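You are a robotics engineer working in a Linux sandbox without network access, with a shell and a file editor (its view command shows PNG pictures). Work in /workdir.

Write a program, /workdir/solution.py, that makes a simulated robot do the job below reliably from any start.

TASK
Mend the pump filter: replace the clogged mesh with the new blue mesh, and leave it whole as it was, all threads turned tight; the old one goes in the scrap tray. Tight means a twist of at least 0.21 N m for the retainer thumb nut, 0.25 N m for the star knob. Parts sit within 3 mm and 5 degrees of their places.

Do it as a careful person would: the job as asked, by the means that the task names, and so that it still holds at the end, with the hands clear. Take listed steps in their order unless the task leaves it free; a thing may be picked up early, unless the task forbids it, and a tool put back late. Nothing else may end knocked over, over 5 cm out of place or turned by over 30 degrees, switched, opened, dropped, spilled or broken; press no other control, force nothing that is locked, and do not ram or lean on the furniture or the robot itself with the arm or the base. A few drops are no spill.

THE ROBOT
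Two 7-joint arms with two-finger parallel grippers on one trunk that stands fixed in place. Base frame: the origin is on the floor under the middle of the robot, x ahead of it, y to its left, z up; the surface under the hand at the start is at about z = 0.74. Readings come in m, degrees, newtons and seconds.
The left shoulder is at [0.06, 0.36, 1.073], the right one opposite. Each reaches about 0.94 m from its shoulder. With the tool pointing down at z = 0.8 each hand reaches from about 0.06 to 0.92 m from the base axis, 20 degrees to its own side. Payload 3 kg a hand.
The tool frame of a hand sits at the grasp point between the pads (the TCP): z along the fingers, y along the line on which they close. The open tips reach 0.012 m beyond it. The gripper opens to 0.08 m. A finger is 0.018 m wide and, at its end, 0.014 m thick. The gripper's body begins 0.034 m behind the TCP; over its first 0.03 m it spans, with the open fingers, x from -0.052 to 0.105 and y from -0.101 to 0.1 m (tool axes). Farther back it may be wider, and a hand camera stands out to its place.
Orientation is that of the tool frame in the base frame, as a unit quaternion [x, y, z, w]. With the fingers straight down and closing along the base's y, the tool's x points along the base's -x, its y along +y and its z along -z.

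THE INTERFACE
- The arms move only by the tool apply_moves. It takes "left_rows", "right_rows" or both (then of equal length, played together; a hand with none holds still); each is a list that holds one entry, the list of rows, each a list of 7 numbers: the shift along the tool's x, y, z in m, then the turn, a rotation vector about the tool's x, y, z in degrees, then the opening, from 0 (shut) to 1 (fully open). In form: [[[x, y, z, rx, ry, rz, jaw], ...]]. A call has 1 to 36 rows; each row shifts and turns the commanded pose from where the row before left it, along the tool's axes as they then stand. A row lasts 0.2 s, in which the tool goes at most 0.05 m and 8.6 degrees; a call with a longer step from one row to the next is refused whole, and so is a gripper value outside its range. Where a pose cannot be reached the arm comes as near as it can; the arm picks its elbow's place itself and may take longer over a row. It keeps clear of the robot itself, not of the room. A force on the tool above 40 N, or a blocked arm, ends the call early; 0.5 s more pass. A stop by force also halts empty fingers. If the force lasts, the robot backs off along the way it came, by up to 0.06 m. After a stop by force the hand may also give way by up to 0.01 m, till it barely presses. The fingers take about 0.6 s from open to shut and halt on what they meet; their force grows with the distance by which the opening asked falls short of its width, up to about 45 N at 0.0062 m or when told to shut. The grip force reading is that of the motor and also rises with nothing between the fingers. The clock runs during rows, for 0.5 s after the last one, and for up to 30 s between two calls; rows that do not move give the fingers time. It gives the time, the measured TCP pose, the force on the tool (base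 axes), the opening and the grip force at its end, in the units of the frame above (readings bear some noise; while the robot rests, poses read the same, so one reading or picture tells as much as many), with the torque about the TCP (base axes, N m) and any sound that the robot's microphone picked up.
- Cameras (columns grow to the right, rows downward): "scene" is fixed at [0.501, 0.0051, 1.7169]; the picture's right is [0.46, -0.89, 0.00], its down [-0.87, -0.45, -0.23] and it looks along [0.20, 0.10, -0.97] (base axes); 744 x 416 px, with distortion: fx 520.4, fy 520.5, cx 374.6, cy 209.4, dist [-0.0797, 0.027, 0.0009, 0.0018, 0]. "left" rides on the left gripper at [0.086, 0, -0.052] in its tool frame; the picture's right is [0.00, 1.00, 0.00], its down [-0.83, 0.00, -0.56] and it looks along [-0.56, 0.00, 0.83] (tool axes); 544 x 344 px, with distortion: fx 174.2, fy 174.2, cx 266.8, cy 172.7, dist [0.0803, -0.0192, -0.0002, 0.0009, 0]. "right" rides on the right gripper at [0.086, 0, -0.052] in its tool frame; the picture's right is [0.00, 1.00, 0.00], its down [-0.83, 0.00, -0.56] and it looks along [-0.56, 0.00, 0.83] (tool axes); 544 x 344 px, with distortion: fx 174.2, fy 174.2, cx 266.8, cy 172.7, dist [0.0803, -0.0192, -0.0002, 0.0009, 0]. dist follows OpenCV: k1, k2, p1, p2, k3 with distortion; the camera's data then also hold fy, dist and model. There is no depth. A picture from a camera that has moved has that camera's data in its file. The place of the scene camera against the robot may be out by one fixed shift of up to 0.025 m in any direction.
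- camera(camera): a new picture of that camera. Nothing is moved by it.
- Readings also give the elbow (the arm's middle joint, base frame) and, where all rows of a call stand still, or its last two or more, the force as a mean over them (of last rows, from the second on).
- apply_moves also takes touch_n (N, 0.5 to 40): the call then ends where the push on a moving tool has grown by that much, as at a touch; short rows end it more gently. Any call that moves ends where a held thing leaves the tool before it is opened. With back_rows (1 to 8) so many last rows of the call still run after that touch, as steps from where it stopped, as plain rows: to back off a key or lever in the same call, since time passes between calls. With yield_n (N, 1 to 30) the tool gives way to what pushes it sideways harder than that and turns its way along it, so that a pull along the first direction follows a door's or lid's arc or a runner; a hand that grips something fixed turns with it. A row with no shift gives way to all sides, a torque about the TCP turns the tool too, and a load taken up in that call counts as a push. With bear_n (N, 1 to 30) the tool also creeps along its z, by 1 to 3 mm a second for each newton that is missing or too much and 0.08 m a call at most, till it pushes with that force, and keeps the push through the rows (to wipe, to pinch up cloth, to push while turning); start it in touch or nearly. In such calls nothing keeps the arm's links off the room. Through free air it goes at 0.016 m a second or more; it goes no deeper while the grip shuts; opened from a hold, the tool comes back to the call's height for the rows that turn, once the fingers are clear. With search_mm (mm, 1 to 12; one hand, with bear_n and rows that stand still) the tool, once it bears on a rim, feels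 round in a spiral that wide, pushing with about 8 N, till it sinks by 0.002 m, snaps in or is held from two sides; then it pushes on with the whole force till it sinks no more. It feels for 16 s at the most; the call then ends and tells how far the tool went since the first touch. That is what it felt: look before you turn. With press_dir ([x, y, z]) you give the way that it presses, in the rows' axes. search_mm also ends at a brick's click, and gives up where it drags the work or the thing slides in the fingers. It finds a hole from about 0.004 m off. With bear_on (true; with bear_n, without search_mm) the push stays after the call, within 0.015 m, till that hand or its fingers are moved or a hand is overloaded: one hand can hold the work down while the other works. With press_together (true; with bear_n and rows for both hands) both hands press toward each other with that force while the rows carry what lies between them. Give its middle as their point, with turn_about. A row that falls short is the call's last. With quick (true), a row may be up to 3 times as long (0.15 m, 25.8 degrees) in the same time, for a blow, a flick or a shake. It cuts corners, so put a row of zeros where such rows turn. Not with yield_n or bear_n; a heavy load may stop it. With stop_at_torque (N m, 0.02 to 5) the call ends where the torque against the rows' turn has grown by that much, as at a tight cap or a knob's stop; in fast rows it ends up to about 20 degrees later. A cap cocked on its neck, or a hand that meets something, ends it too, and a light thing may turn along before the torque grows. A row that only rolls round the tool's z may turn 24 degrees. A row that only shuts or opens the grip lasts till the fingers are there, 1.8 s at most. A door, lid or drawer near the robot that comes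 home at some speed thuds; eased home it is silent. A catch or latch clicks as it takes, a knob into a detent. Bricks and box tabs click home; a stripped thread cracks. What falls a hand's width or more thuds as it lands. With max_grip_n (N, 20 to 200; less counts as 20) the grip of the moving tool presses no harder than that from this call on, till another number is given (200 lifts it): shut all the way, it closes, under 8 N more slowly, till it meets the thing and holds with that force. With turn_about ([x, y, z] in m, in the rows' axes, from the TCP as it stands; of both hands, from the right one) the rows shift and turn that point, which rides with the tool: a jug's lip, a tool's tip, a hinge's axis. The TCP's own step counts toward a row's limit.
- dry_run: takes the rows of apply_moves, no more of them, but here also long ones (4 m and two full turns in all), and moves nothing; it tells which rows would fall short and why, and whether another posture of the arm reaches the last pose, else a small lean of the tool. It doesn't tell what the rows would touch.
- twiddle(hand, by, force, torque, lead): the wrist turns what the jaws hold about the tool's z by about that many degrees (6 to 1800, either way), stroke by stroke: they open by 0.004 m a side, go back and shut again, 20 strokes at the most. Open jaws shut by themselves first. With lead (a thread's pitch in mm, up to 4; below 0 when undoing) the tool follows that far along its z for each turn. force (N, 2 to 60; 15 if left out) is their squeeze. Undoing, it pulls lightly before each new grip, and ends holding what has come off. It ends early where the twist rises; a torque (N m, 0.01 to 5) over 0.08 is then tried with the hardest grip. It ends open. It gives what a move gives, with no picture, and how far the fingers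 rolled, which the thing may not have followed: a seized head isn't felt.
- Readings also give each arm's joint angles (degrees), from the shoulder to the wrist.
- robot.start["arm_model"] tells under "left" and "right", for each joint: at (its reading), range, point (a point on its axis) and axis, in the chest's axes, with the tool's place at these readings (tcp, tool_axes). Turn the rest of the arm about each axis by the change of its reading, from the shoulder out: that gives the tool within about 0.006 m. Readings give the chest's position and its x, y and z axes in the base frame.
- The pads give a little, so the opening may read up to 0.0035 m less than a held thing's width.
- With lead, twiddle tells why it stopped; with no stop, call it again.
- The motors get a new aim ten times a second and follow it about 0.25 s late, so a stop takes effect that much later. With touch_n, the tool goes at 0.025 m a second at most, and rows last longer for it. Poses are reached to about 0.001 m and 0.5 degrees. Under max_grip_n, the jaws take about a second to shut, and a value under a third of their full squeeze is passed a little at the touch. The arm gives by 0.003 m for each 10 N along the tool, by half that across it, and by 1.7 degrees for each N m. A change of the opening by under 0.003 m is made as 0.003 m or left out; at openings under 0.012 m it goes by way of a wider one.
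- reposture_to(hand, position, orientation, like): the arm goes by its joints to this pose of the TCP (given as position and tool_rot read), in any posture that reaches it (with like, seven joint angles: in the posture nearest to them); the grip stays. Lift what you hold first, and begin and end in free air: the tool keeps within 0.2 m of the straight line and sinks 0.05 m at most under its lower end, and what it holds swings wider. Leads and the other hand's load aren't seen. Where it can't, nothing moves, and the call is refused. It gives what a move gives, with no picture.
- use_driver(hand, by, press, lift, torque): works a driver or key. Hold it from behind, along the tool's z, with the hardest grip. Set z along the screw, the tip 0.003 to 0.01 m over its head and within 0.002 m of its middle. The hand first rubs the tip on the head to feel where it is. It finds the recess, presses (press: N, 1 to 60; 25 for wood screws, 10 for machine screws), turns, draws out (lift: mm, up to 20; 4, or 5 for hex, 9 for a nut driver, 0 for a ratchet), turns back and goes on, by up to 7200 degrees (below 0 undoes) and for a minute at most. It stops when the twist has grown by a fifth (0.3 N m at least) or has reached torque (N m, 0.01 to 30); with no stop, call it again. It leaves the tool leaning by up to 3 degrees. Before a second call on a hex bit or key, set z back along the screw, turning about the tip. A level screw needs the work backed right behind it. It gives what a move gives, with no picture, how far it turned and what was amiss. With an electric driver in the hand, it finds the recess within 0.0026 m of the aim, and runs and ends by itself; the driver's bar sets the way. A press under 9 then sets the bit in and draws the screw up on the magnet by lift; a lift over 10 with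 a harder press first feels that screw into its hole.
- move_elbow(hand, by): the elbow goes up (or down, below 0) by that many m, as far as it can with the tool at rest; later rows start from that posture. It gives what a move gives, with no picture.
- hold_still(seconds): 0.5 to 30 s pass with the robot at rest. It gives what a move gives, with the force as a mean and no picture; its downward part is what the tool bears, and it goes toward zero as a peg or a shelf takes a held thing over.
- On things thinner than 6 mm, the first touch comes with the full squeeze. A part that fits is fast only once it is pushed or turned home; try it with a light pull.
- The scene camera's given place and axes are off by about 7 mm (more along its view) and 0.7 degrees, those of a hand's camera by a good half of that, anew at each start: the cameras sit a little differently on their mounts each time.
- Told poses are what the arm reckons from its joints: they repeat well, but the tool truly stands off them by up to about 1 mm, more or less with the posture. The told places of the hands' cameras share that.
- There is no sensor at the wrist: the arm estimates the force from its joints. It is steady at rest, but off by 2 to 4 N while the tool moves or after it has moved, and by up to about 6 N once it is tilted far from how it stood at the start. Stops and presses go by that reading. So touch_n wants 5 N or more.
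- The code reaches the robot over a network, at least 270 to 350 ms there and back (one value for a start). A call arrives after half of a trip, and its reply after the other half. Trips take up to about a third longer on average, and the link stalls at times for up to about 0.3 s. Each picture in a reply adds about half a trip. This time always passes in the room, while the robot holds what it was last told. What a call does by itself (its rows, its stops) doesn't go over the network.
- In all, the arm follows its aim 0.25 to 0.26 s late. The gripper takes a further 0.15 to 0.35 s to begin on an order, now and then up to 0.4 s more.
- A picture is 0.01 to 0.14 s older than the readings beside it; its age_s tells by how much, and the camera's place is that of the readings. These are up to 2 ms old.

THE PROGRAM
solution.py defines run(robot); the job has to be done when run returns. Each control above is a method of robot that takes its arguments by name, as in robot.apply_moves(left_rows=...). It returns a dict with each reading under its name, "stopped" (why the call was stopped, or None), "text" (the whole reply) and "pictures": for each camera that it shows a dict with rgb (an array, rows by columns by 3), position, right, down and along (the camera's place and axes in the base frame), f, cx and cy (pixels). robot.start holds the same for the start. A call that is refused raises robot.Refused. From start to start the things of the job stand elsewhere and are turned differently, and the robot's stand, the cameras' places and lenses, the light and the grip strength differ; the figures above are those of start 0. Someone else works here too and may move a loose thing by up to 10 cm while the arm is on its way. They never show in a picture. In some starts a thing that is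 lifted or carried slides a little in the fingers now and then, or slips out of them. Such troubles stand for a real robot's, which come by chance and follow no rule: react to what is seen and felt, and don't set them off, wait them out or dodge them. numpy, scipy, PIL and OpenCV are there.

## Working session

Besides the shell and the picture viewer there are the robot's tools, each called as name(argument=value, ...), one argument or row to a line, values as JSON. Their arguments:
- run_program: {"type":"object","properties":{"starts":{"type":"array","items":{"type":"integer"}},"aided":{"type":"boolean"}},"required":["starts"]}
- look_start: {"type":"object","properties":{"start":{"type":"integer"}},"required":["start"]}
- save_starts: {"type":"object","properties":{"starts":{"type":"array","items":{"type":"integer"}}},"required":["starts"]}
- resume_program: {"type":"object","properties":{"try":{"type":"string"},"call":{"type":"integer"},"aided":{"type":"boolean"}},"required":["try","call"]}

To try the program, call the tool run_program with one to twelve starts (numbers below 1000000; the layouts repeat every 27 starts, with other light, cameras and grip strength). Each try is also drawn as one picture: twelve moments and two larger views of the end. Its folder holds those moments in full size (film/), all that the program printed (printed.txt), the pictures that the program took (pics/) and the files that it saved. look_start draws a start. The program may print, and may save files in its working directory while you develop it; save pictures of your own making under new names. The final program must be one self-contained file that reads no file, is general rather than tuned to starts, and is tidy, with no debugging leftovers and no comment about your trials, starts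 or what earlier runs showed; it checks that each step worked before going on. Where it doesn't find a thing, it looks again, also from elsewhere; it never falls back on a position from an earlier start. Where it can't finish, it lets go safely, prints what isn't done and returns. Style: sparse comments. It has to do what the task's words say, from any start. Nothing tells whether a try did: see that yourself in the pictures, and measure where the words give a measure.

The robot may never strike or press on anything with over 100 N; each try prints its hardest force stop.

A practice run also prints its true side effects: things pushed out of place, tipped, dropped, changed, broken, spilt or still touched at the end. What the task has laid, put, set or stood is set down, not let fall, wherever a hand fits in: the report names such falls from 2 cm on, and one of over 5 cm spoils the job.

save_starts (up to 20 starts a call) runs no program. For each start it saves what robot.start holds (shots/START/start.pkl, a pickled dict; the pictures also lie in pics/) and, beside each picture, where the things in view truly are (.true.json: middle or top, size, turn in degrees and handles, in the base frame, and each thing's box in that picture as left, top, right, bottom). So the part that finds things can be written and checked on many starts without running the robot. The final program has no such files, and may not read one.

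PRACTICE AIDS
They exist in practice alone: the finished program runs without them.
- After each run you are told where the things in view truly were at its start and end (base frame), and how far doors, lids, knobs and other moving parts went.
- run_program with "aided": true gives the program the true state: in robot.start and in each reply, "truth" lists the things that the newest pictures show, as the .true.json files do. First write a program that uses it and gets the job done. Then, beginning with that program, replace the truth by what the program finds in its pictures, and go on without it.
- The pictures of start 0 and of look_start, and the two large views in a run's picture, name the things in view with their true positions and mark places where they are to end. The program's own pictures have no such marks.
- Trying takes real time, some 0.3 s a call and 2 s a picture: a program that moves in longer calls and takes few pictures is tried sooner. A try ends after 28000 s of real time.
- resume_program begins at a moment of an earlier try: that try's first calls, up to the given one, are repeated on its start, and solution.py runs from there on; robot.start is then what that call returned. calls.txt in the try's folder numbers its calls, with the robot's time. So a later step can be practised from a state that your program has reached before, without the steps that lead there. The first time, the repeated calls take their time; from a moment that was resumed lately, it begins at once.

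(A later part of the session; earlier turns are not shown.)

```bash
cd /workdir; cat src/c_parts.py src/d_arm.py
```

```text
# ---------------------------------------------------------------- the loose parts

LOBE_DEPTH, HUB_RADIUS, MOUTH_RADIUS, RING_WIDTH = 0.0045, 0.009, 0.022, 0.0055


def rings(part):
    """Circular edges as (radius, z, end that it lies on, whether the side shows it too)."""
    r, top = part.radius, part.length / 2
    found = [(r, top, 1, True), (part.bore, top, 1, False), (r, top - part.side, -1, True),
             (MOUTH_RADIUS if part is BOWL else part.bore, -top, -1, False)]
    if part is KNOB:
        found.append((HUB_RADIUS, -top, -1, False))
    if part is NEW_MESH:
        found += [(r, end * (top - RING_WIDTH), 0, True) for end in (-1, 1)]
    return found


def eye_in(frames, view):
    return np.einsum("mi,mij->mj", view.frame[:3, 3] - frames[:, :3, 3], frames[:, :3, :3])


def on_side(eye, radius, heights, angles):
    """Points on a cylinder, at angles from the line that faces the eye."""
    angles = np.arctan2(eye[:, 1], eye[:, 0])[:, None] + angles + np.zeros_like(heights)
    return np.stack([radius * np.cos(angles), radius * np.sin(angles), heights + 0 * angles], -1)


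def part_contours(part, frames, view):
    """Pixels, normals and weights of a part's edges for a stack of poses."""
    eye = eye_in(frames, view)
    points, tangents, weights = [], [], []
    for radius, z, end, sided in rings(part):
        ring = circle(radius, z, 36 if radius > 0.01 else 18)
        if part is KNOB and sided:
            ring[:, :2] *= 1 - LOBE_DEPTH / radius * np.sin(np.arange(36) * np.pi / 6)[:, None] ** 2
        tangent = (np.roll(ring, -1, 0) - np.roll(ring, 1, 0)) / radius
        sight = unit(eye[:, None] - ring)
        by_side = ((sight * np.cross(tangent, UP)).sum(-1) > 0) & ((sight[..., :2] * ring[:, :2]).sum(-1) > 0)
        points.append(ring + 0 * sight)
        tangents.append(tangent + 0 * sight)
        weights.append((end * sight[..., 2] > 0.12) | (sided & by_side))
    if part is not KNOB:
        away = np.hypot(eye[:, 0], eye[:, 1])[:, None]
        heights = span(part.side / 2 - 0.003, 0.003) + (part.length - part.side) / 2
        for side in (-1, 1):
            points.append(on_side(eye, part.radius, heights, side * np.arccos(np.minimum(part.radius / away, 1))))
            tangents.append(UP + 0 * points[-1])
            weights.append(away + 0 * heights > 1.5 * part.radius)
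    points, tangents, weights = (np.concatenate(column, 1) for column in (points, tangents, weights))
    pixels, normals = view.trace(apply(frames, points), tangents @ np.swapaxes(frames[:, :3, :3], 1, 2))
    return pixels, normals, (weights * view.read(view.clear, pixels)).astype(float)


def colour_score(part, frames, views):
    """How well the colours on a part agree with each pose, from -1 to 1."""
    top, total, weight = part.length / 2, 0.0, 0.0
    wide = part.radius - (LOBE_DEPTH if part is KNOB else 0)
    all_round = np.arange(8) * np.pi / 4
    angles, heights = grid((-0.7, 0, 0.7), (-1, 1)).T
    for view in views:
        eye = eye_in(frames, view)
        end = np.sign(eye[:, 2:])
        end_on = (abs(eye[:, 2:]) - top) / np.linalg.norm(eye, axis=1, keepdims=True) > 0.3
        side_on = np.hypot(eye[:, :1], eye[:, 1:2]) > 0.4 * abs(eye[:, 2:])
        mouth = (end < 0) & (part is BOWL)
        face = on_side(eye, (wide + part.bore) / 2, end * top, all_round)
        side = on_side(eye, wide, top - part.side * (0.5 + 0.22 * heights), angles)
        patches = [
            (face, part.colour, 1.0 * end_on * ~mouth),
            (on_side(eye, 0.3 * part.bore, end * top, all_round[::2]), "hole", 1.0 * end_on),
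            (side, {NEW_MESH: "dark", BOWL: "metal"}.get(part, part.colour), min(top * 40, 1.2) * side_on),
            (on_side(eye, part.radius, np.cos(all_round).round() * -end * top, all_round), "edge", 0.8 * end ** 2),
        ]
        if part is NEW_MESH:
            patches.append((on_side(eye, wide, heights * (top - RING_WIDTH / 2), angles), "blue", 1.3 * side_on))
        for points, colour, weights in patches:
            pixels = view.project(apply(frames, points))
            weights = weights * view.read(view.clear, pixels)
            total += (weights * view.read(view.colour[colour], pixels)).sum(1)
            weight += weights.sum(1)
    return total / np.maximum(weight, 14)


def edge_score(part, frames, views):
    total, weight = 0.0, 0.0
    for view in views:
        pixels, normals, weights = part_contours(part, frames, view)
        wanted = (normals[..., 0] - 1j * normals[..., 1]) ** 2
        total += (weights * (view.read(view.direction, pixels) * wanted).real).sum(1)
        weight += weights.sum(1)
    return total / np.maximum(weight, 40)


def nudged(frame, steps):
    """The pose shifted and turned about its own origin, along the base's axes, for each of steps."""
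    steps = np.atleast_2d(steps)
    return pose(frame[:3, 3] + steps[:, :3], turns(steps[:, 3:]) @ frame[:3, :3])


def around(frame, reach, swing=0):
    """Poses near one that rests on something, shifted and turned on that surface."""
    return nudged(frame, grid(span(reach, 0.0015), span(reach, 0.0015), [0], [0], [0], span(swing, 3)))


def rank(part, options, views, count):
    """The poses that agree best by colour, and how well they agree by colour and edges."""
    colours = colour_score(part, options, views)
    kept = np.argsort(-colours)[:count]
    options, colours = options[kept], colours[kept]
    if part is KNOB:
        options = np.vstack([options @ flat(0, 0, 0, spin) for spin in range(0, 60, 12)])
        colours = np.tile(colours, 5)
    return options, edge_score(part, options, views) + 0.5 * colours


def fit_part(part, options, views, spread, axes=np.eye(3)):
    """The best of a stack of poses, refined, and its score. spread holds shifts and turns along axes."""
    options, scores = rank(part, options, views, 300)
    frame = options[scores.argmax()]

    def placed(values):
        return nudged(frame, np.r_[axes @ values[:3], axes @ values[3:6]]) @ flat(0, 0, 0, values[6])

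    def contours(values, view):
        return [column[0] for column in part_contours(part, placed(values), view)]

    values, share = fit_edges(views, contours, np.zeros(7), np.r_[spread, 10 * (part is KNOB)], (2.5, 2, 1.5, 1.5))
    frames = placed(values)
    return frames[0], (share + edge_score(part, frames, views)[0] + colour_score(part, frames, views)[0]) / 3


def lies(frame):
    return abs(frame[..., 2, 2]) < 0.7


def fit_resting(part, frame, views, reach):
    swing = 9 * lies(frame)
    return fit_part(part, around(frame, reach, swing), views, (0.003, 0.003, 0.0003, 0, 0, swing))


def attitudes(part, headings):
    """The ways in which a part can rest at the origin: upright, lying along each heading, upside down."""
    found = [flat(0, 0, part.length / 2)]
    found += [pose(part.radius * UP, turn(0, 0, heading) @ turn(0, 90, 0)) for heading in headings]
    return found + [pose(part.length / 2 * UP, DOWN)] * (not part.two_ended)


def search_part(part, views, floor):
    """Likely poses of a part that rests on one of the floor's points, with their scores, best first."""
    near = np.zeros(len(floor), bool)
    for view in views:
        marked = (view.colour[part.colour] > 0) & (view.colour["edge"] > 0) if part is not BOWL else view.colour["edge"] > 0
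        gaps = cv2.distanceTransform(1 - (marked * view.clear), cv2.DIST_L2, 3)
        pixels = view.project(floor + part.radius * UP)
        away = np.linalg.norm(floor - view.frame[:3, 3], axis=1)
        near |= ((view.read(gaps, pixels) * away / view.focal[0] < part.radius + part.length / 3)
                 & (view.read(view.clear, pixels) > 0) & (away < 0.45))
    if not near.any():
        return []
    best = []
    for attitude in attitudes(part, range(0, 180 if part.two_ended else 360, 15 if part.length > 0.03 else 30)):
        frames, scores = rank(part, pose(floor[near]) @ attitude, views, 150 if lies(attitude) else 500)
        for _ in range(4):
            best.append((scores.max() - 0.1 * lies(attitude), frames[scores.argmax()]))
            scores[distance(frames, best[-1][1]) < part.radius] = -1
    found = []
    for _, frame in sorted(best, key=lambda item: -item[0]):
        if len(found) < 8 and not any(distance(frame, other) < part.radius and frame[:3, 2] @ other[:3, 2] > 0.8
                                      for other, _ in found):
            found.append(fit_resting(part, frame, views, 0.003))
    return sorted(found, key=lambda item: -item[1])


# ---------------------------------------------------------------- the arms

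FULL_OPENING = 0.08
FLANGE, WRIST_OFFSET, UPPER_ARM, FOREARM, FOREARM_BEND = 0.207, 0.088, 0.3266, 0.3928, 12.1
ROLL_LOW, ROLL_HIGH, BEND_LOW = -200, 100, -28

# Points on the gripper's body, camera and wrist: x, y, z and radius
HAND_SHAPE = np.vstack([
    grid((-0.022, 0, 0.022), span(0.1, 0.02), [-0.034], [0]),
    grid((-0.034, 0.034), span(0.1, 0.025), [-0.065], [0]),
    grid([-0.052], (-0.02, 0, 0.02), [-0.05], [0]),
    grid((0.05, 0.075, 0.105), (-0.02, 0, 0.02), (-0.04, -0.07), [0]),
    grid([0], [0], (-0.13, -0.2), [0.055]),
])
FINGER_SHAPE = np.array([(0, 0.012), (0.014, 0.012), (0.02, -0.01), (0.03, -0.03)])  # outwards, z


class Arm:
    """An arm and its commanded pose. Its roll is the last joint's angle; its tilt leans it from plumb."""

    def __init__(self, robot, side):
        self.robot, self.side, self.reading = robot, side, robot.start
        self.sign = 1 if side == "right" else -1
        self.shoulder = np.add(robot.start["chest position"], robot.start["arm_model"][side]["point"][0])
        self.rest = pose(self.shoulder + (0.36, -0.06 * self.sign, 0), DOWN)
        self.aim = self.pose
        self.opening = FULL_OPENING
        self.mount, self.calibrated = np.zeros(6), False
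        self.load, self.load_pose = None, None

    def read(self, name):
        return self.reading[f"{self.side}_{name}"]

    @property
    def pose(self):
        return pose(self.read("position"), Rotation.from_quat(self.read("tool_rot")).as_matrix())

    @property
    def roll(self):
        return self.angles(self.aim[None])[1][0]

    def outward(self, positions):
        return unit((positions - self.shoulder) * (1, 1, 0))

    def angles(self, poses):
        """Tilts and rolls of a stack of poses."""
        tilts = unit(np.cross(-UP, poses[:, :3, 2])) * angle_between(poses[:, :3, 2], -UP)[:, None]
        yaws = bearing((turns(-tilts) @ poses[:, :3, :3] @ DOWN)[..., 0])
        return tilts, (self.sign * (bearing(self.outward(poses[:, :3, 3])) - yaws) + 230) % 360 - 230

    def compose(self, positions, tilts, rolls):
        yaws = bearing(self.outward(positions)) - self.sign * rolls
        return pose(positions, turns(tilts) @ turns(yaws[:, None] * UP) @ DOWN)

    def wrists(self, poses):
        flanges = poses[:, :3, 3] - FLANGE * poses[:, :3, 2]
        return flanges - WRIST_OFFSET * np.cross(poses[:, :3, 2], np.cross(UP, self.outward(flanges)))

    def slack(self, poses):
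        """How far each pose lies within the arm's limits, a degree counting as a millimetre."""
        tilts, rolls = self.angles(poses)
        outward = self.outward(poses[:, :3, 3])
        line = self.wrists(poses) - self.shoulder
        length = np.linalg.norm(line, axis=1)
        cosine = (FOREARM ** 2 + length ** 2 - UPPER_ARM ** 2) / (2 * FOREARM * length)
        dip = np.degrees(np.arccos(cosine.clip(-1, 1)) - np.arcsin(line[:, 2] / length)) + FOREARM_BEND
        lean = (tilts * np.cross(outward, UP)).sum(1)
        spare = [90 - dip - lean - BEND_LOW, lean + 30, 50 - lean, 20 * (6 - abs((tilts * outward).sum(1))),
                 rolls - ROLL_LOW + 5, ROLL_HIGH + 5 - rolls]
        return np.minimum(UPPER_ARM + FOREARM - 0.001 - length, np.min(spare, 0) / 1000)

    def outline(self, poses, opening):
        """Spheres that cover the hand and forearm at each pose, the fingertips first: middles and radii."""
        fingers = [(x, side * (opening / 2 + out), z) for out, z in FINGER_SHAPE
                   for side in (-1, 1) for x in (-0.009, 0.009)]
        wrists = self.wrists(poses)
        forearm = unit(UP * 0.8 - self.outward(wrists))
        points = np.hstack([apply(poses, np.vstack([fingers, HAND_SHAPE[:, :3]])),
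                            np.stack([wrists + k * forearm for k in (0, 0.08)], 1)])
        return points, np.r_[np.zeros(len(fingers)), HAND_SHAPE[:, 3], 0.06, 0.06]

    def call(self, control, **arguments):
        self.reading = getattr(self.robot, control)(**arguments)
        if self.load and "left the tool" in (self.reading["stopped"] or ""):
            part, self.load, self.aim = self.load, None, self.pose
            raise Mishap(f"the {part.name} slipped out of the fingers")
        return self.reading["stopped"]

    def play(self, rows, **options):
        """Run rows of shift, turn and opening. Returns whether a stop that was asked for ended them."""
        for first in range(0, len(rows), 36):
            batch = [[*map(float, row[:6]), float(row[6] / FULL_OPENING)] for row in rows[first:first + 36]]
            self.opening = batch[-1][6] * FULL_OPENING
            stopped = self.call("apply_moves", **{f"{self.side}_rows": [batch]}, **options)
            for row in batch:
                self.aim = self.aim @ pose(row[:3], turn(*row[3:6]))
            if stopped or "bear_n" in options:
                self.aim = self.pose
            if stopped and "asked" not in stopped:
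                raise Mishap(stopped)
            if stopped:
                return True
        return False

    def rows(self, poses, step):
        rows, last = [], self.aim
        for target in poses:
            change = np.linalg.inv(last) @ target
            shift, swing = change[:3, 3], turn_vector(change[:3, :3])
            only_rolls = np.linalg.norm(shift) < 1e-5 and np.linalg.norm(swing[:2]) < 1e-3
            count = int(max(np.linalg.norm(shift) / step, np.linalg.norm(swing) / (23.9 if only_rolls else 8.5))) + 1
            rows += [[*(shift / count) @ turn(*swing * k / count), *swing / count, self.opening] for k in range(count)]
            last = target
        return rows

    def move(self, target, step=0.02, **options):
        return self.play(self.rows([target], step), **options)

    def settle(self, target, within=0.0005):
        """Close in on a pose in free air, by what the arm reads."""
        for tries_left in (2, 1, 0):
            change = np.linalg.inv(self.pose) @ target
            error = max(np.linalg.norm(change[:3, 3]), np.linalg.norm(turn_vector(change[:3, :3])) * 0.0006)
            if error < within or not tries_left:
                break
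            self.aim = self.pose
            self.move(target)
        if error > within + 0.002:
            self.aim = self.pose
            raise Mishap(f"the {self.side} arm fell short of its aim")

    def set_opening(self, opening, **options):
        self.play([[0] * 6 + [opening]], **options)

    def turn_rows(self, angle, opening, advance=0.0, step=23.9):
        count = int(abs(angle) / step) + 1
        return [[0, 0, advance / count, 0, 0, angle / count, opening]] * count

    def view(self, picture=None):
        picture = picture or self.robot.camera(camera=self.side)["pictures"][self.side]
        return View(picture, self.pose, self.read("gripper_width"), self.mount)
```

```bash
cd /workdir; cat src/e_scene.py
```

```text
# ---------------------------------------------------------------- the bench

@dataclass
class Solid:
    """An upright prism on the table, its footprint a rectangle grown by a radius."""
    frame: np.ndarray
    half: tuple
    radius: float
    top: float

    def gap(self, points):
        local = abs((points[..., :2] - self.frame[:2, 3]) @ self.frame[:2, :2]) - self.half
        return np.linalg.norm(np.maximum(local, 0), axis=-1) + np.minimum(local.max(-1), 0) - self.radius


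def part_solid(part, frame):
    footprint = flat(*frame[:2, 3], 0, bearing(frame[:3, 2]))
    if lies(frame):
        return Solid(footprint, (part.length / 2, part.radius), 0, frame[2, 3] + part.radius)
    return Solid(footprint, (0, 0), part.radius, frame[2, 3] + part.length / 2)


def clearance(solids, points, radii, tips=0):
    """Room around each set of spheres, up to 0.025. The first tips of them may come closer from above."""
    gain = np.where(np.arange(len(radii)) < tips, 8, 1)
    room = np.minimum((gain * (points[..., 2] - TABLE) - radii).min(1), 0.025)
    lowest = points[..., 2].min(0) - radii
    for solid in solids:
        low = lowest < solid.top + 0.025
        gaps = np.maximum(solid.gap(points[:, low]), gain[low] * (points[:, low, 2] - solid.top)) - radii[low]
        room = np.minimum(room, gaps.min(1, initial=1))
    return room


class Scene:
    """Where the things were last seen."""

    def __init__(self):
        self.fixtures = {}
        self.leaflet = None
        self.stack = {part: part.seat for part in (OLD_MESH, RETAINER, NUT, BOWL, KNOB)}  # heights on the stud
        self.loose = {}

    @property
    def block(self):
        return self.fixtures["block"]

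    def on_stud(self, height):
        return flat(*self.block[:2, 3], height)

    def floors(self):
        shapes = (("board", BOARD, BOARD_TOP), ("tray", TRAY, TRAY_FLOOR), ("block", PLATE, PLATE_TOP),
                  ("block", BODY, BODY_TOP))
        return [Solid(self.fixtures[name], half, 0, top) for name, half, top in shapes if name in self.fixtures]

    def solids(self, without=None, column=True):
        if "block" not in self.fixtures:
            return [Solid(flat(0.75, 0), (0.25, 0.6), 0, STUD_TOP)]
        found = self.floors() + [Solid(self.block, (0.078, 0.013), 0, BODY_TOP)]
        if column:
            found.append(Solid(self.block, (0, 0), 0.012, STUD_TOP))
            found += [part_solid(part, self.on_stud(height)) for part, height in self.stack.items()]
        if "board" in self.fixtures:
            found += [Solid(self.fixtures["board"] @ flat(x, y), (0, 0), 0.012, BOARD_TOP + 0.012)
                      for x, y in grid((-0.077, 0.077), (-0.077, 0.077))]
        if "tray" in self.fixtures:
            for side in (-1, 1):
                found += [Solid(self.fixtures["tray"] @ flat(side * TRAY[0], 0), (0, TRAY[1]), 0.005, TRAY_RIM),
                          Solid(self.fixtures["tray"] @ flat(0, side * TRAY[1]), (TRAY[0], 0), 0.005, TRAY_RIM)]
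        return found + [part_solid(part, frame) for part, frame in self.loose.items() if part is not without]

    def floor(self, points):
        """The points, each at the height of the surface under it."""
        points = np.c_[points[:, :2], np.full(len(points), TABLE)]
        for solid in self.floors():
            points[solid.gap(points) < 0, 2] = solid.top
        return points

    def in_tray(self, frame):
        return frame[2, 3] < TRAY_FLOOR + 0.035 and Solid(self.fixtures["tray"], TRAY, 0, 0).gap(frame[:3, 3]) < -0.012

    def resting_places(self, part, points, headings):
        """Poses in which a part fits on the points, upright or lying along headings, and how roomy they are."""
        points = self.floor(points)
        upright, lying = attitudes(part, [0])[:2]
        frames = np.vstack([pose(points) @ upright] + [pose(points, turns(h[:, None] * UP)) @ lying for h in headings])
        floors = np.tile(points[:, 2], len(headings) + 1)
        axes = apply(frames, np.outer((-1, 0, 1), UP * part.length / 2))
        room = np.zeros(len(frames))
        for solid in self.solids(part):
            gap = solid.gap(axes).min(1) - part.radius
            wanted = 0.09 if solid.top > BODY_TOP else 0.025
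            room += np.where(solid.top > floors, np.where(gap > 0.008, np.minimum(gap - wanted, 0), -np.inf), 0)
        for other, frame in self.loose.items():
            if other is not part:
                room += np.minimum(distance(frames, frame) - 0.04 - part.length, 0)
        return frames[room > -np.inf], room[room > -np.inf]

    def tray_places(self, part, arms):
        points = apply(self.fixtures["tray"], grid(span(0.04, 0.01), span(0.02, 0.01), [0]))
        frames, room = self.resting_places(part, points, [bearing(-arm.outward(points)) for arm in arms])
        return frames, room - distance(frames, self.fixtures["tray"]) - 0.03 * lies(frames)

    def bench_places(self, part, arms):
        """Places to put a part by: best on the board and near the block, else on the table between fixtures."""
        floors = self.floors()
        corners = np.vstack([apply(floor.frame, box(floor.half, 0, 0)) for floor in floors])
        hull = cv2.convexHull(corners[:, :2].astype(np.float32))
        points = apply(self.fixtures["board"], grid(span(0.7, 0.018), span(0.7, 0.018), [0]))
        between = np.array([cv2.pointPolygonTest(hull, (float(x), float(y)), True) > 0.035 for x, y, _ in points])
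        gaps = np.array([floor.gap(points) for floor in floors])
        usable = (gaps[0] < -part.radius - 0.018) | (between & (gaps.min(0) > part.radius + 0.015))
        points = points[usable & (self.leaflet.gap(points) > 0.03)]
        headings = [bearing(side * arm.outward(points)) for arm in arms for side in (-1, 1)]
        frames, room = self.resting_places(part, points, headings if part.length > 2 * part.radius else [])
        return frames, room - 0.15 * distance(frames, self.block) + 0.04 * (floors[0].gap(frames[:, :3, 3]) < 0)


# ---------------------------------------------------------------- choosing grasps

@dataclass(frozen=True)
class Grasp:
    lean: float     # of the hand from the part's axis; above 0 the camera is on the side of the part's top
    height: float   # of the grip on that axis, from the part's middle
    inset: float = 0.0   # how far the grasp point stays short of the axis
    fits_stud: bool = False

    @property
    def hand(self):
        return pose(self.height * UP, turn(0, self.lean, 0) @ DOWN) @ flat(0, 0, -self.inset)


MESH_GRASPS = (Grasp(42, 0.018, 0.003, True), Grasp(0, 0.022), Grasp(-25, 0.019), Grasp(-45, 0.02, 0.005),
               Grasp(90, 0, 0.002), Grasp(-90, 0, 0.002), Grasp(-65, 0, 0.003))
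GRASPS = {
    KNOB: (Grasp(0, 0.0052, 0, True), Grasp(-22, 0.0078)),
    NUT: (Grasp(0, 0.0075, 0, True), Grasp(-22, 0.0102)),
    RETAINER: (Grasp(0, 0.0108, 0, True), Grasp(-22, 0.0122)),
    BOWL: (Grasp(0, 0.032, 0, True), Grasp(-12, 0.032, 0, True), Grasp(-45, 0.033), Grasp(135, -0.033),
           Grasp(90, 0), Grasp(-90, 0), Grasp(-65, 0)),
    OLD_MESH: MESH_GRASPS,
    NEW_MESH: MESH_GRASPS,
}


def pre_opening(part):
    return min(2 * part.radius + 0.02, FULL_OPENING)


def stud_lift(part):
    """Rise of a seated part that takes it clear of the stud."""
    return STUD_TOP - part.foot + (0.02 if part.length > 0.03 else 0.008)


def hand_poses(scene, part, arm, grasp, frames, at_stud):
    """For each pose of the part the easiest pose of the hand, and its ease: -inf where there is none."""
    ups = np.where(lies(frames)[:, None], UP, arm.outward(frames[:, :3, 3]))
    axes = frames[:, :3, 2]
    across = unit(np.cross(axes, ups))
    frames = pose(frames[:, :3, 3], np.stack([np.cross(across, axes), across, axes], -1))
    spins = np.arange(0, 360, 15 if grasp.lean == 0 else 180)
    hands = (frames[:, None] @ pose(rotation=turns(spins[:, None] * UP)) @ grasp.hand).reshape(-1, 4, 4)
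    slack = np.minimum(arm.slack(hands), arm.slack(shifted(hands, z=stud_lift(part) if at_stud else 0.06)))
    ease = np.full(len(hands), -np.inf)
    reached = np.flatnonzero(slack > -0.001 * at_stud) if grasp.fits_stud or not at_stud else []
    if len(reached):
        points, radii = arm.outline(hands[reached], pre_opening(part))
        room = clearance(scene.solids(part, not at_stud), points, radii, 8)
        ease[reached] = (np.where(room > 0.006, room, -np.inf) + np.minimum(slack[reached], 0.015)
                         + np.minimum(clearance([scene.leaflet], points[:, 16:], radii[16:]), 0)
                         - 1e-5 * abs(arm.angles(hands[reached])[1] - arm.roll))
    best = ease.reshape(-1, len(spins)).argmax(1) + np.arange(len(frames)) * len(spins)
    return hands[best], ease[best]


def plan_move(scene, part, source, goal, arms):
    """The next move that takes a part towards its goal, or None: arm, grasp, both hand poses, where it ends.

    Works back from the goal over places on the bench. A part that is put by must be able to come back.
    """
    holds = [(arm, grasp) for arm in arms for grasp in GRASPS[part]]
    costs = 0.003 * np.arange(len(holds))
    sources = np.array([source] + [source @ pose(rotation=DOWN)] * part.two_ended)
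    targets, worth = scene.tray_places(part, arms) if goal == "tray" else (scene.on_stud(part.seat)[None], 0)
    starts = [hand_poses(scene, part, *hold, sources, part in scene.stack) for hold in holds]
    ends = [hand_poses(scene, part, *hold, targets, goal != "tray") for hold in holds]
    for depth in range(5):
        values = np.array([ease + worth for _, ease in ends]) - costs[:, None]
        totals = values.max(1) + [ease.max() for _, ease in starts]
        if totals.max() > -np.inf and (depth or goal != "bench"):
            k = totals.argmax()
            start, end = starts[k][0][starts[k][1].argmax()], ends[k][0][values[k].argmax()]
            return (*holds[k], start, end, "bench" if depth else goal)
        if not depth:
            places, comfort = scene.bench_places(part, arms)
            ends = [hand_poses(scene, part, *hold, places, False) for hold in holds]
        worth = comfort + np.max([ease + value for (_, ease), value in zip(ends, values.max(1))], 0)
    return None
```

```bash
cd /workdir; cat src/f_job.py
```

```text
# ---------------------------------------------------------------- the job

STEPS = ((KNOB, "bench"), (BOWL, "bench"), (NUT, "bench"), (RETAINER, "bench"), (OLD_MESH, "tray"),
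         (NEW_MESH, "stud"), (RETAINER, "stud"), (NUT, "stud"), (BOWL, "stud"), (KNOB, "stud"))
GRIP_FORCE = {KNOB: 35, BOWL: 45, NUT: 35, RETAINER: 30, OLD_MESH: 25, NEW_MESH: 25}
TIGHTENING = {KNOB: 0.4, NUT: 0.36}
STROKE = ROLL_HIGH - ROLL_LOW
SEEN = 0.42  # least score of a part or block that is taken as found


class Job:
    def __init__(self, robot):
        self.robot = robot
        self.arms = [Arm(robot, "right"), Arm(robot, "left")]
        self.scene = Scene()
        self.views = []  # the latest pictures
        self.tight = set()

    # ------------------------------------------------------------ moving

    def travel(self, arm, target, within=0.002):
        """Go to a pose, passing over everything on the way."""
        for other in self.arms:
            if other is not arm and target is not arm.rest and distance(other.aim, other.rest) > 0.01:
                self.travel(other, other.rest)
        ends = np.array([arm.aim, target])
        tilts, rolls = arm.angles(ends)
        first, last = np.c_[ends[:, :3, 3], tilts, rolls]
        step = 0.025 if arm.load else 0.04
        count = int(max(distance(*ends) / step, np.linalg.norm(tilts[1] - tilts[0]) / 6)) + 1
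        extra = np.sign(last[6] - first[6]) * max(abs(last[6] - first[6]) - 6 * count - 10, 0)
        rolled = first + extra * np.eye(7)[6]
        route = np.vstack([np.linspace(first, rolled, int(abs(extra) / 23) + 2 if extra else 1),
                           np.linspace(rolled, last, count + 1)[1:]])
        path = arm.compose(route[:, :3], route[:, 3:6], route[:, 6])

        points, radii = arm.outline(path, arm.opening)
        margin = 0.01
        if arm.load:
            part = arm.load
            hull = apply(path @ arm.load_pose, drum(part.radius, -part.length / 2, part.length / 2))
            points, radii = np.hstack([points, hull]), np.r_[radii, np.zeros(hull.shape[1])]
            margin = 0.018 if part.length > 0.03 else 0.007
        under = np.full(points.shape[:2], TABLE)
        for solid in self.scene.solids():
            under = np.maximum(under, np.where(solid.gap(points) < radii + 0.025, solid.top, 0))
        needed = route[:, 2] + np.maximum((under + margin + radii - points[..., 2]).max(1), 0)
        needed = np.maximum(needed, np.maximum(np.r_[needed[1:], 0], np.r_[0, needed[:-1]]))
        needed[:len(route) - count] = needed[:len(route) - count].max()
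        path[:, 2, 3] = np.minimum(np.maximum.accumulate(needed), np.maximum.accumulate(needed[::-1])[::-1])
        poses = [path[0]] * 2 * int(path[0, 2, 3] > first[2] + 0.001) + list(path[1:])
        poses += [path[-1], target] * int(path[-1, 2, 3] > last[2] + 0.001)
        arm.play(arm.rows(poses, step * 1.2))
        arm.settle(target, within)

    def lower(self, arm, target, force=6.5):
        """Go down until something is touched, a little past target at most. Returns the height left."""
        for _ in range(2):
            near = shifted(target, z=min(0.005, arm.aim[2, 3] - target[2, 3]))
            rows = arm.rows([near], 0.005)
            arm.aim, aim = near, arm.aim
            rows += arm.rows([shifted(target, z=-0.005)], 0.002)
            arm.aim = aim
            arm.play(rows, touch_n=force)
            height = arm.pose[2, 3] - target[2, 3]
            if height < 0.002:
                break
        return height

    # ------------------------------------------------------------ looking

    def viewpoint(self, arm, point, away, unlike):
        """The best pose from which to look at a point, with a roll unlike the given ones, or None."""
        extra, lean, roll = grid((0, 0.03, 0.07), (0, 12, 25, 38), range(ROLL_LOW, ROLL_HIGH + 1, 15)).T
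        outward = arm.outward(point)
        tilts = lean[:, None] * np.cross(outward, UP)
        hands = arm.compose(point + (away + extra)[:, None] * (turns(tilts) @ UP), tilts, roll)
        solids = self.scene.solids()
        room = clearance(solids, *arm.outline(hands, arm.opening))
        eyes = apply(hands, np.array([[0.086, 0, -0.052]]))
        sight = point + np.linspace(0.1, 0.7, 9)[:, None] * (eyes - point)
        hidden = clearance([solid for solid in solids if solid.gap(point) > 0], sight, np.zeros(9))
        cost = extra + 0.002 * lean + 0.0001 * abs(roll - arm.roll) + 5 * np.maximum(0.018 - hidden, 0)
        cost += 2 * np.maximum(-clearance([self.scene.leaflet], *arm.outline(hands, arm.opening)), 0)
        for other in unlike:
            cost += 0.003 * np.maximum(85 - abs((roll - other + 180) % 360 - 180), 0)
        cost[(room < 0.012) | (arm.slack(hands) < 0.003)] = np.inf
        return hands[cost.argmin()] if cost.min() < np.inf else None

    def snap(self, arm):
        view = arm.view()
        self.views = self.views[-2:] + [view]
        return view

    def look(self, point, away=0.07, arm=None, unlike=()):
        """A picture of a point, and the arm that took it."""
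        for arm in [arm] if arm else self.arms:
            hand = self.viewpoint(arm, point, away, unlike)
            if hand is not None:
                self.travel(arm, hand)
                return self.snap(arm), arm
        raise Mishap("no hand can get a view of the place")

    def look_round(self, point, away, count, arm=None):
        views, rolls = [], []
        for _ in range(count):
            view, arm = self.look(point, away, arm, rolls)
            views.append(view)
            rolls.append(arm.roll)
        return views, arm

    def overviews(self):
        """Pictures from high up, of place after place along the bench."""
        middle = self.scene.block[:2, 3] if "block" in self.scene.fixtures else (0.74, -0.08)
        for dx, dy in ((0, -0.12), (0, 0.08), (-0.02, -0.32), (-0.02, 0.28), (-0.15, -0.15), (-0.15, 0.1)):
            point = np.r_[middle + np.array([dx, dy]), TABLE]
            yield self.look_round(point, 0.23, 2, self.arms[int(point[1] > 0.12)])[0]

    def find(self, name, views):
        """Find the block, board or tray in the views, or else by looking about."""
        place = find_fixture(views, name)
        tour = self.overviews()
        while place is None:
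            views = next(tour, None)
            if views is None:
                raise Mishap(f"the {name} was not found")
            place = find_fixture(views, name)
        self.scene.fixtures[name] = place

    def check_fixture(self, name, arm=None):
        self.find(name, self.look_round(self.scene.fixtures[name][:3, 3] + TABLE * UP, 0.2, 1, arm)[0])

    def column_radius(self):
        return max([0.021] + [part.radius for part in self.scene.stack])

    def measure_block(self, arm=None):
        """Measure the block's pose from several sides; an arm's first time also finds its camera's error."""
        scene, arm = self.scene, arm or self.arms[0]
        for _ in range(3):
            views, _ = self.look_round(scene.on_stud(STUD_TOP - 0.04)[:3, 3], 0.09, 2 if arm.calibrated else 4, arm)
            block, score = self.fit_block(arm, views, scene.block)
            if score < 0.6:
                self.find("block", views)
                block, score = self.fit_block(arm, views, scene.block)
            moved = distance(block, scene.block)
            LOG("block", block[:2, 3], "%.1f score %.2f moved %.1f" % (bearing(block[:3, 0]), score, moved * 1000))  #DBG
            if score >= 0.6:
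                scene.fixtures["block"] = block
                if distance(views[-1].hand, block) < 0.07:
                    arm.mount, arm.calibrated = views[-1].error, True
                    return views
        raise Mishap("the block could not be measured")

    def fit_block(self, arm, views, guess):
        if arm.calibrated:
            return fit_block(views, guess, self.column_radius())[:2]
        block, score, mount = fit_block(views, guess, self.column_radius(), mount=np.zeros(6))
        if KNOB in self.scene.stack:
            mark = KNOB.bore, self.scene.stack[KNOB] + KNOB.length / 2
            block, score, mount = fit_block(views, block, self.column_radius(), mount=mount, mark=mark)
        LOG("mount", arm.side, mount[:3] * 1000, mount[3:])  #DBG
        return block, score

    def search_floor(self, part, views, centre, reach):
        points = self.scene.floor(grid(span(reach, 0.005), span(reach, 0.005)) + centre)
        for other, frame in self.scene.loose.items():
            if other is not part:
                points = points[part_solid(other, frame).gap(points) > 0]
        return search_part(part, views, points[distance(pose(points), self.scene.block) > 0.025])

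    def examine(self, part, guess, count, trusted):
        """The pose of a loose part from close by, or None if it isn't near the guess."""
        self.scene.loose[part] = guess
        views, rolls, arm, frame = [], [], None, guess
        for _ in range(count):
            view, arm = self.look(frame[:3, 3], 0.06 + part.length / 2, arm, rolls)
            views.append(view)
            rolls.append(arm.roll)
            frame, score = fit_resting(part, frame, views, 0.006)
            if score < 0.6 or not trusted:
                frame, score = max([(frame, score)] + self.search_floor(part, views, frame[:2, 3], 0.03),
                                   key=lambda item: item[1])
            LOG("examine", part.name, frame[:3, 3], frame[:3, 2], "score %.2f" % score)  #DBG
            if score < SEEN:
                del self.scene.loose[part]
                return None
            self.scene.loose[part] = frame
        return frame

    def search(self, part):
        """Look for a loose part, first in the latest pictures and then all over the bench."""
        tried = []
        for views in chain([self.views], self.overviews()):
            found = self.search_floor(part, views, self.scene.block[:2, 3] - (0.02, 0.1), 0.6)
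            LOG("search", part.name, [(f[:3, 3].round(3).tolist(), round(f[2, 2]), round(s, 2)) for f, s in found[:4]])  #DBG
            for guess, score in found[:4]:
                if score > 0.3 and all(distance(guess, other) > 0.03 for other in tried):
                    tried.append(guess)
                    with suppress(Mishap):
                        if self.examine(part, guess, 2, False) is not None:
                            return self.scene.loose[part]
                    self.scene.loose.pop(part, None)
        raise Mishap(f"the {part.name} was not found")

    def height_on_stud(self, part, views):
        heights = np.arange(part.seat - 0.003, STUD_TOP + part.length / 2, 0.001)
        options = np.array([self.scene.on_stud(height) for height in heights])
        frame, score = fit_part(part, options, views, (0.0005, 0.0005, 0.002, 0, 0, 0), colour_weight=0.25)
        LOG("on stud", part.name, "%.1f mm over seat" % ((frame[2, 3] - part.seat) * 1000),  #DBG
            (frame[:2, 3] - self.scene.block[:2, 3]) * 1000, "score %.2f" % score)  #DBG
        return frame[2, 3] if score > SEEN else None

    def locate(self, part, count):
        """Where a part is now: on the stud, near its last place, or anywhere on the bench."""
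        scene = self.scene
        if part in scene.stack:
            height = self.height_on_stud(part, self.measure_block())
            if height is not None:
                scene.stack[part] = height
                return scene.on_stud(height)
            del scene.stack[part]
        frame = self.examine(part, scene.loose[part], count, True) if part in scene.loose else None
        return self.search(part) if frame is None else frame

    def survey(self):
        self.views = [arm.view(self.robot.start["pictures"][arm.side]) for arm in self.arms]
        first_views = list(self.views)
        self.scene.leaflet = Solid(flat(1.2, 0), (0, 0), 0, TABLE)
        for name in ("block", "board", "tray"):
            self.find(name, first_views)
        self.scene.leaflet = Solid(flat(*self.scene.block[:2, 3] + (0.29, 0)), (0.15, 0.2), 0, TABLE + 0.25)
        self.measure_block()
        self.views = []
        self.check_fixture("board", self.arms[0])
        self.search(NEW_MESH)

    # ------------------------------------------------------------ handling

    def grip(self, arm, part):
        arm.set_opening(0, max_grip_n=GRIP_FORCE[part])
        width = arm.read("gripper_width")
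        if not 2 * part.radius - 0.007 < width < 2 * part.radius + 0.003:
            raise Mishap(f"the fingers missed the {part.name}")

    def reach(self, arm, part, hand, lift):
        """Bring the open fingers down round a part."""
        arm.opening = pre_opening(part)
        self.travel(arm, shifted(hand, z=lift), 0.0005)
        arm.move(hand, 0.005, touch_n=8)
        if arm.pose[2, 3] > hand[2, 3] + 0.003:
            arm.move(hand, 0.003, touch_n=8)
        if arm.pose[2, 3] > hand[2, 3] + 0.003:
            raise Mishap(f"the fingers met something on the way to the {part.name}")

    def stroke(self, arm, part, angle, **options):
        """Turn a threaded part by an angle, following its thread. Returns whether the torque stopped it."""
        rows = arm.turn_rows(angle, 0, part.pitch * angle / 360)
        return arm.play(rows, **options)

    def wind_back(self, arm, part, height, roll):
        """Let go of a threaded part and take it again at another roll."""
        opening = 2 * part.radius + 0.014
        arm.play([[0] * 6 + [opening]] + arm.turn_rows(arm.sign * (roll - arm.roll), opening))
        position = self.scene.on_stud(height)[None, :3, 3]
        arm.settle(arm.compose(position, np.zeros((1, 3)), np.array([roll]))[0], 0.0007)
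        self.grip(arm, part)

    def comes_free(self, arm):
        """Try a held part with a light pull; one that is fast is left where it was."""
        start = arm.aim
        fast = arm.move(shifted(start, z=0.006), 0.002, touch_n=7)
        if fast:
            arm.move(start)
        return not fast

    def unscrew(self, arm, part, hand):
        height, start = hand[2, 3], ROLL_HIGH if arm.sign > 0 else ROLL_LOW
        for stroke in range(14):
            self.stroke(arm, part, -STROKE)
            height += part.pitch * STROKE / 360
            if stroke >= 4 and self.comes_free(arm):
                LOG("unscrewed after", stroke + 1)  #DBG
                return
            self.wind_back(arm, part, height, start)
        raise Mishap(f"the {part.name} does not come off")

    def screw_down(self, arm, part, grasp):
        """Run a held part down its thread from where it stands, and tighten it."""
        start = ROLL_LOW if arm.sign > 0 else ROLL_HIGH
        seat = part.seat + grasp.height
        height = arm.pose[2, 3]
        for stroke in range(10):
            if height < seat + 1.3 * part.pitch and stroke > 0:
                break
            stopped = self.stroke(arm, part, STROKE, stop_at_torque=0.3)
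            height -= part.pitch * STROKE / 360
            LOG("stroke", stroke, "height over seat %.1f" % ((arm.pose[2, 3] - seat) * 1000), stopped)  #DBG
            if stroke == 1 and self.comes_free(arm):
                raise Mishap(f"the thread of the {part.name} has not caught")
            arm.load, self.scene.stack[part] = (None, height - grasp.height) if stroke else (part, part.seat)
            if stopped and stroke:
                break
            arm.load = None
            self.wind_back(arm, part, height, start)
        arm.load = None
        for _ in range(3):
            arm.call("twiddle", hand=arm.side, by=900, force=25, torque=TIGHTENING[part], lead=part.pitch * 1000)
            arm.aim, arm.opening = arm.pose, min(arm.read("gripper_width"), FULL_OPENING)
            LOG("twiddle", arm.reading["stopped"], "height over seat %.1f" % ((arm.pose[2, 3] - seat) * 1000))  #DBG
            if "torque asked" in (arm.reading["stopped"] or ""):
                self.tight.add(part)
                return
        raise Mishap(f"the {part.name} does not come tight")

    def in_hand(self, arm, view):
        """The held part's pose in the tool's frame, as a picture shows it."""
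        guess = view.hand @ arm.load_pose
        steps = grid([0], [0], np.arange(-0.02, 0.002, 0.001), [0], [0], [0])
        frame, score = fit_part(arm.load, nudged(guess, steps), [view], (0.001, 0.0003, 0.001, 0.3, 3, 0.3),
                                view.hand[:3, :3], 0)
        LOG("in hand", arm.load.name, (frame[:3, 3] - guess[:3, 3]) * 1000,  #DBG
            "tilt %.1f score %.2f" % (angle_between(frame[:3, 2], guess[:3, 2]), score))  #DBG
        return np.linalg.inv(view.hand) @ frame

    def pick(self, arm, part, grasp, hand):
        scene = self.scene
        on_stud = part in scene.stack
        if on_stud and part.pitch:
            roll = ROLL_HIGH if arm.sign > 0 else ROLL_LOW
            hand = arm.compose(hand[None, :3, 3], np.zeros((1, 3)), np.array([roll]))[0]
        top = STUD_TOP if on_stud else part_solid(part, scene.loose[part]).top
        self.reach(arm, part, hand, max(top + 0.024 - hand[2, 3], 0.02))
        self.grip(arm, part)
        if on_stud and part.pitch:
            self.tight.discard(part)
            self.unscrew(arm, part, hand)
        scene.stack.pop(part, None)
        scene.loose.pop(part, None)
        arm.load, arm.load_pose = part, np.linalg.inv(grasp.hand)
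        self.in_hand(arm, arm.view())
        if on_stud:
            clear = shifted(arm.aim, z=hand[2, 3] + stud_lift(part) - arm.aim[2, 3])
            if arm.move(shifted(arm.aim, z=0.01), 0.003, touch_n=25):
                raise Mishap(f"the {part.name} sticks on the stud")
            arm.move(clear, 0.012)

    def let_go(self, arm, part):
        arm.load = None
        arm.set_opening(pre_opening(part))

    def put_down(self, arm, part, hand):
        self.travel(arm, shifted(hand, z=0.03))
        self.in_hand(arm, arm.view())
        height = self.lower(arm, hand)
        LOG("put down", part.name, "height %.1f" % (height * 1000))  #DBG
        self.scene.loose[part] = hand @ arm.load_pose
        self.let_go(arm, part)

    def put_on_stud(self, arm, part, grasp, hand):
        scene = self.scene
        if part.pitch:
            roll = ROLL_LOW if arm.sign > 0 else ROLL_HIGH
            hand = arm.compose(hand[None, :3, 3], np.zeros((1, 3)), np.array([roll]))[0]
        self.travel(arm, shifted(hand, z=stud_lift(part)), 0.0005)
        view = arm.view()
        self.in_hand(arm, view)
        view.hide(apply(view.hand @ arm.load_pose, drum(part.radius, -part.length / 2, part.length / 2)))
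        block, score = self.fit_block(arm, [view], scene.block)
        LOG("hover block", (block[:2, 3] - scene.block[:2, 3]) * 1000, "score %.2f" % score)  #DBG
        if score < 0.5 or distance(block, scene.block) > 0.002:
            raise Mishap("the block is not where it was")
        arm.move(shifted(hand, z=STUD_TOP + 0.005 - part.foot), 0.005, touch_n=7)
        arm.settle(shifted(hand, z=STUD_TOP + 0.005 - part.foot), 0.0004)
        height = self.lower(arm, hand)
        LOG("put on stud", part.name, "height %.1f" % (height * 1000))  #DBG
        if height > (0.009 if part.pitch else 0.003):
            arm.play([[0] * 7] * 3, bear_n=8, search_mm=4, press_dir=(-UP @ arm.aim[:3, :3]).tolist())
            height = self.lower(arm, shifted(arm.aim, z=hand[2, 3] - arm.aim[2, 3]))
            LOG("after search", part.name, "height %.1f" % (height * 1000))  #DBG
        if part.pitch:
            self.screw_down(arm, part, grasp)
        scene.stack[part] = part.seat
        self.let_go(arm, part)

    def recover(self):
        """Set down whatever is held and get the hands clear."""
        for arm in self.arms:
            if arm.load:
                part = arm.load
                grasp = next(g for g in GRASPS[part] if np.allclose(g.hand @ arm.load_pose, np.eye(4)))
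                places, comfort = self.scene.bench_places(part, [arm])
                hands, ease = hand_poses(self.scene, part, arm, grasp, places, False)
                self.put_down(arm, part, hands[np.argmax(ease + comfort)])
            elif arm.opening < FULL_OPENING:
                arm.set_opening(min(arm.read("gripper_width") + 0.02, FULL_OPENING))

    def arrived(self, part, frame, goal):
        if part in self.scene.stack:
            return goal == "stud" and abs(frame[2, 3] - part.seat) < 0.0025 and (part in self.tight or not part.pitch)
        return goal == "bench" or goal == "tray" and self.scene.in_tray(frame)

    def bring(self, part, goal):
        """Move a part to the bench, the tray or its seat on the stud, and see that it is there."""
        mishaps = 0
        for _ in range(16):
            try:
                frame = self.locate(part, 2 if goal == "stud" else 1)
                LOG("@ bring", part.name, goal, frame[:3, 3])  #DBG
                if self.arrived(part, frame, goal):
                    return
                if goal == "tray":
                    self.check_fixture("tray")
                    self.locate(part, 2)
                stage = "bench" if part in self.scene.stack and goal == "stud" else goal
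                plan = (plan_move(self.scene, part, frame, stage, self.arms[:1])
                        or plan_move(self.scene, part, frame, stage, self.arms))
                if plan is None:
                    raise Mishap(f"no hand can move the {part.name} from where it is")
                arm, grasp, start, end, place = plan
                LOG("@ plan", arm.side, grasp, start[:3, 3], end[:3, 3], place)  #DBG
                self.pick(arm, part, grasp, start)
                if place == "stud":
                    self.put_on_stud(arm, part, grasp, end)
                else:
                    self.put_down(arm, part, end)
            except Mishap as mishap:
                print(f"{part.name}: {mishap}")
                LOG("@ MISHAP", part.name, mishap)  #DBG
                mishaps += 1
                if mishaps > 5:
                    break
                self.recover()
        raise Mishap(f"the {part.name} could not be brought to the {goal}")

    def withdraw(self):
        with suppress(Mishap, self.robot.Refused):
            self.recover()
        for arm in self.arms:
            with suppress(Mishap, self.robot.Refused):
                self.travel(arm, arm.rest)


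def run(robot):
    robot = Spy(robot)  #DBG
    job = Job(robot)
    steps = list(STEPS)
    try:
        job.survey()
        while steps:
            job.bring(*steps[0])
            steps.pop(0)
        print("The filter is mended.")
    except (Mishap, robot.Refused) as trouble:
        print(f"Stopped: {trouble}. Not done:", ", ".join(f"{part.name} to the {goal}" for part, goal in steps))
    job.withdraw()
```

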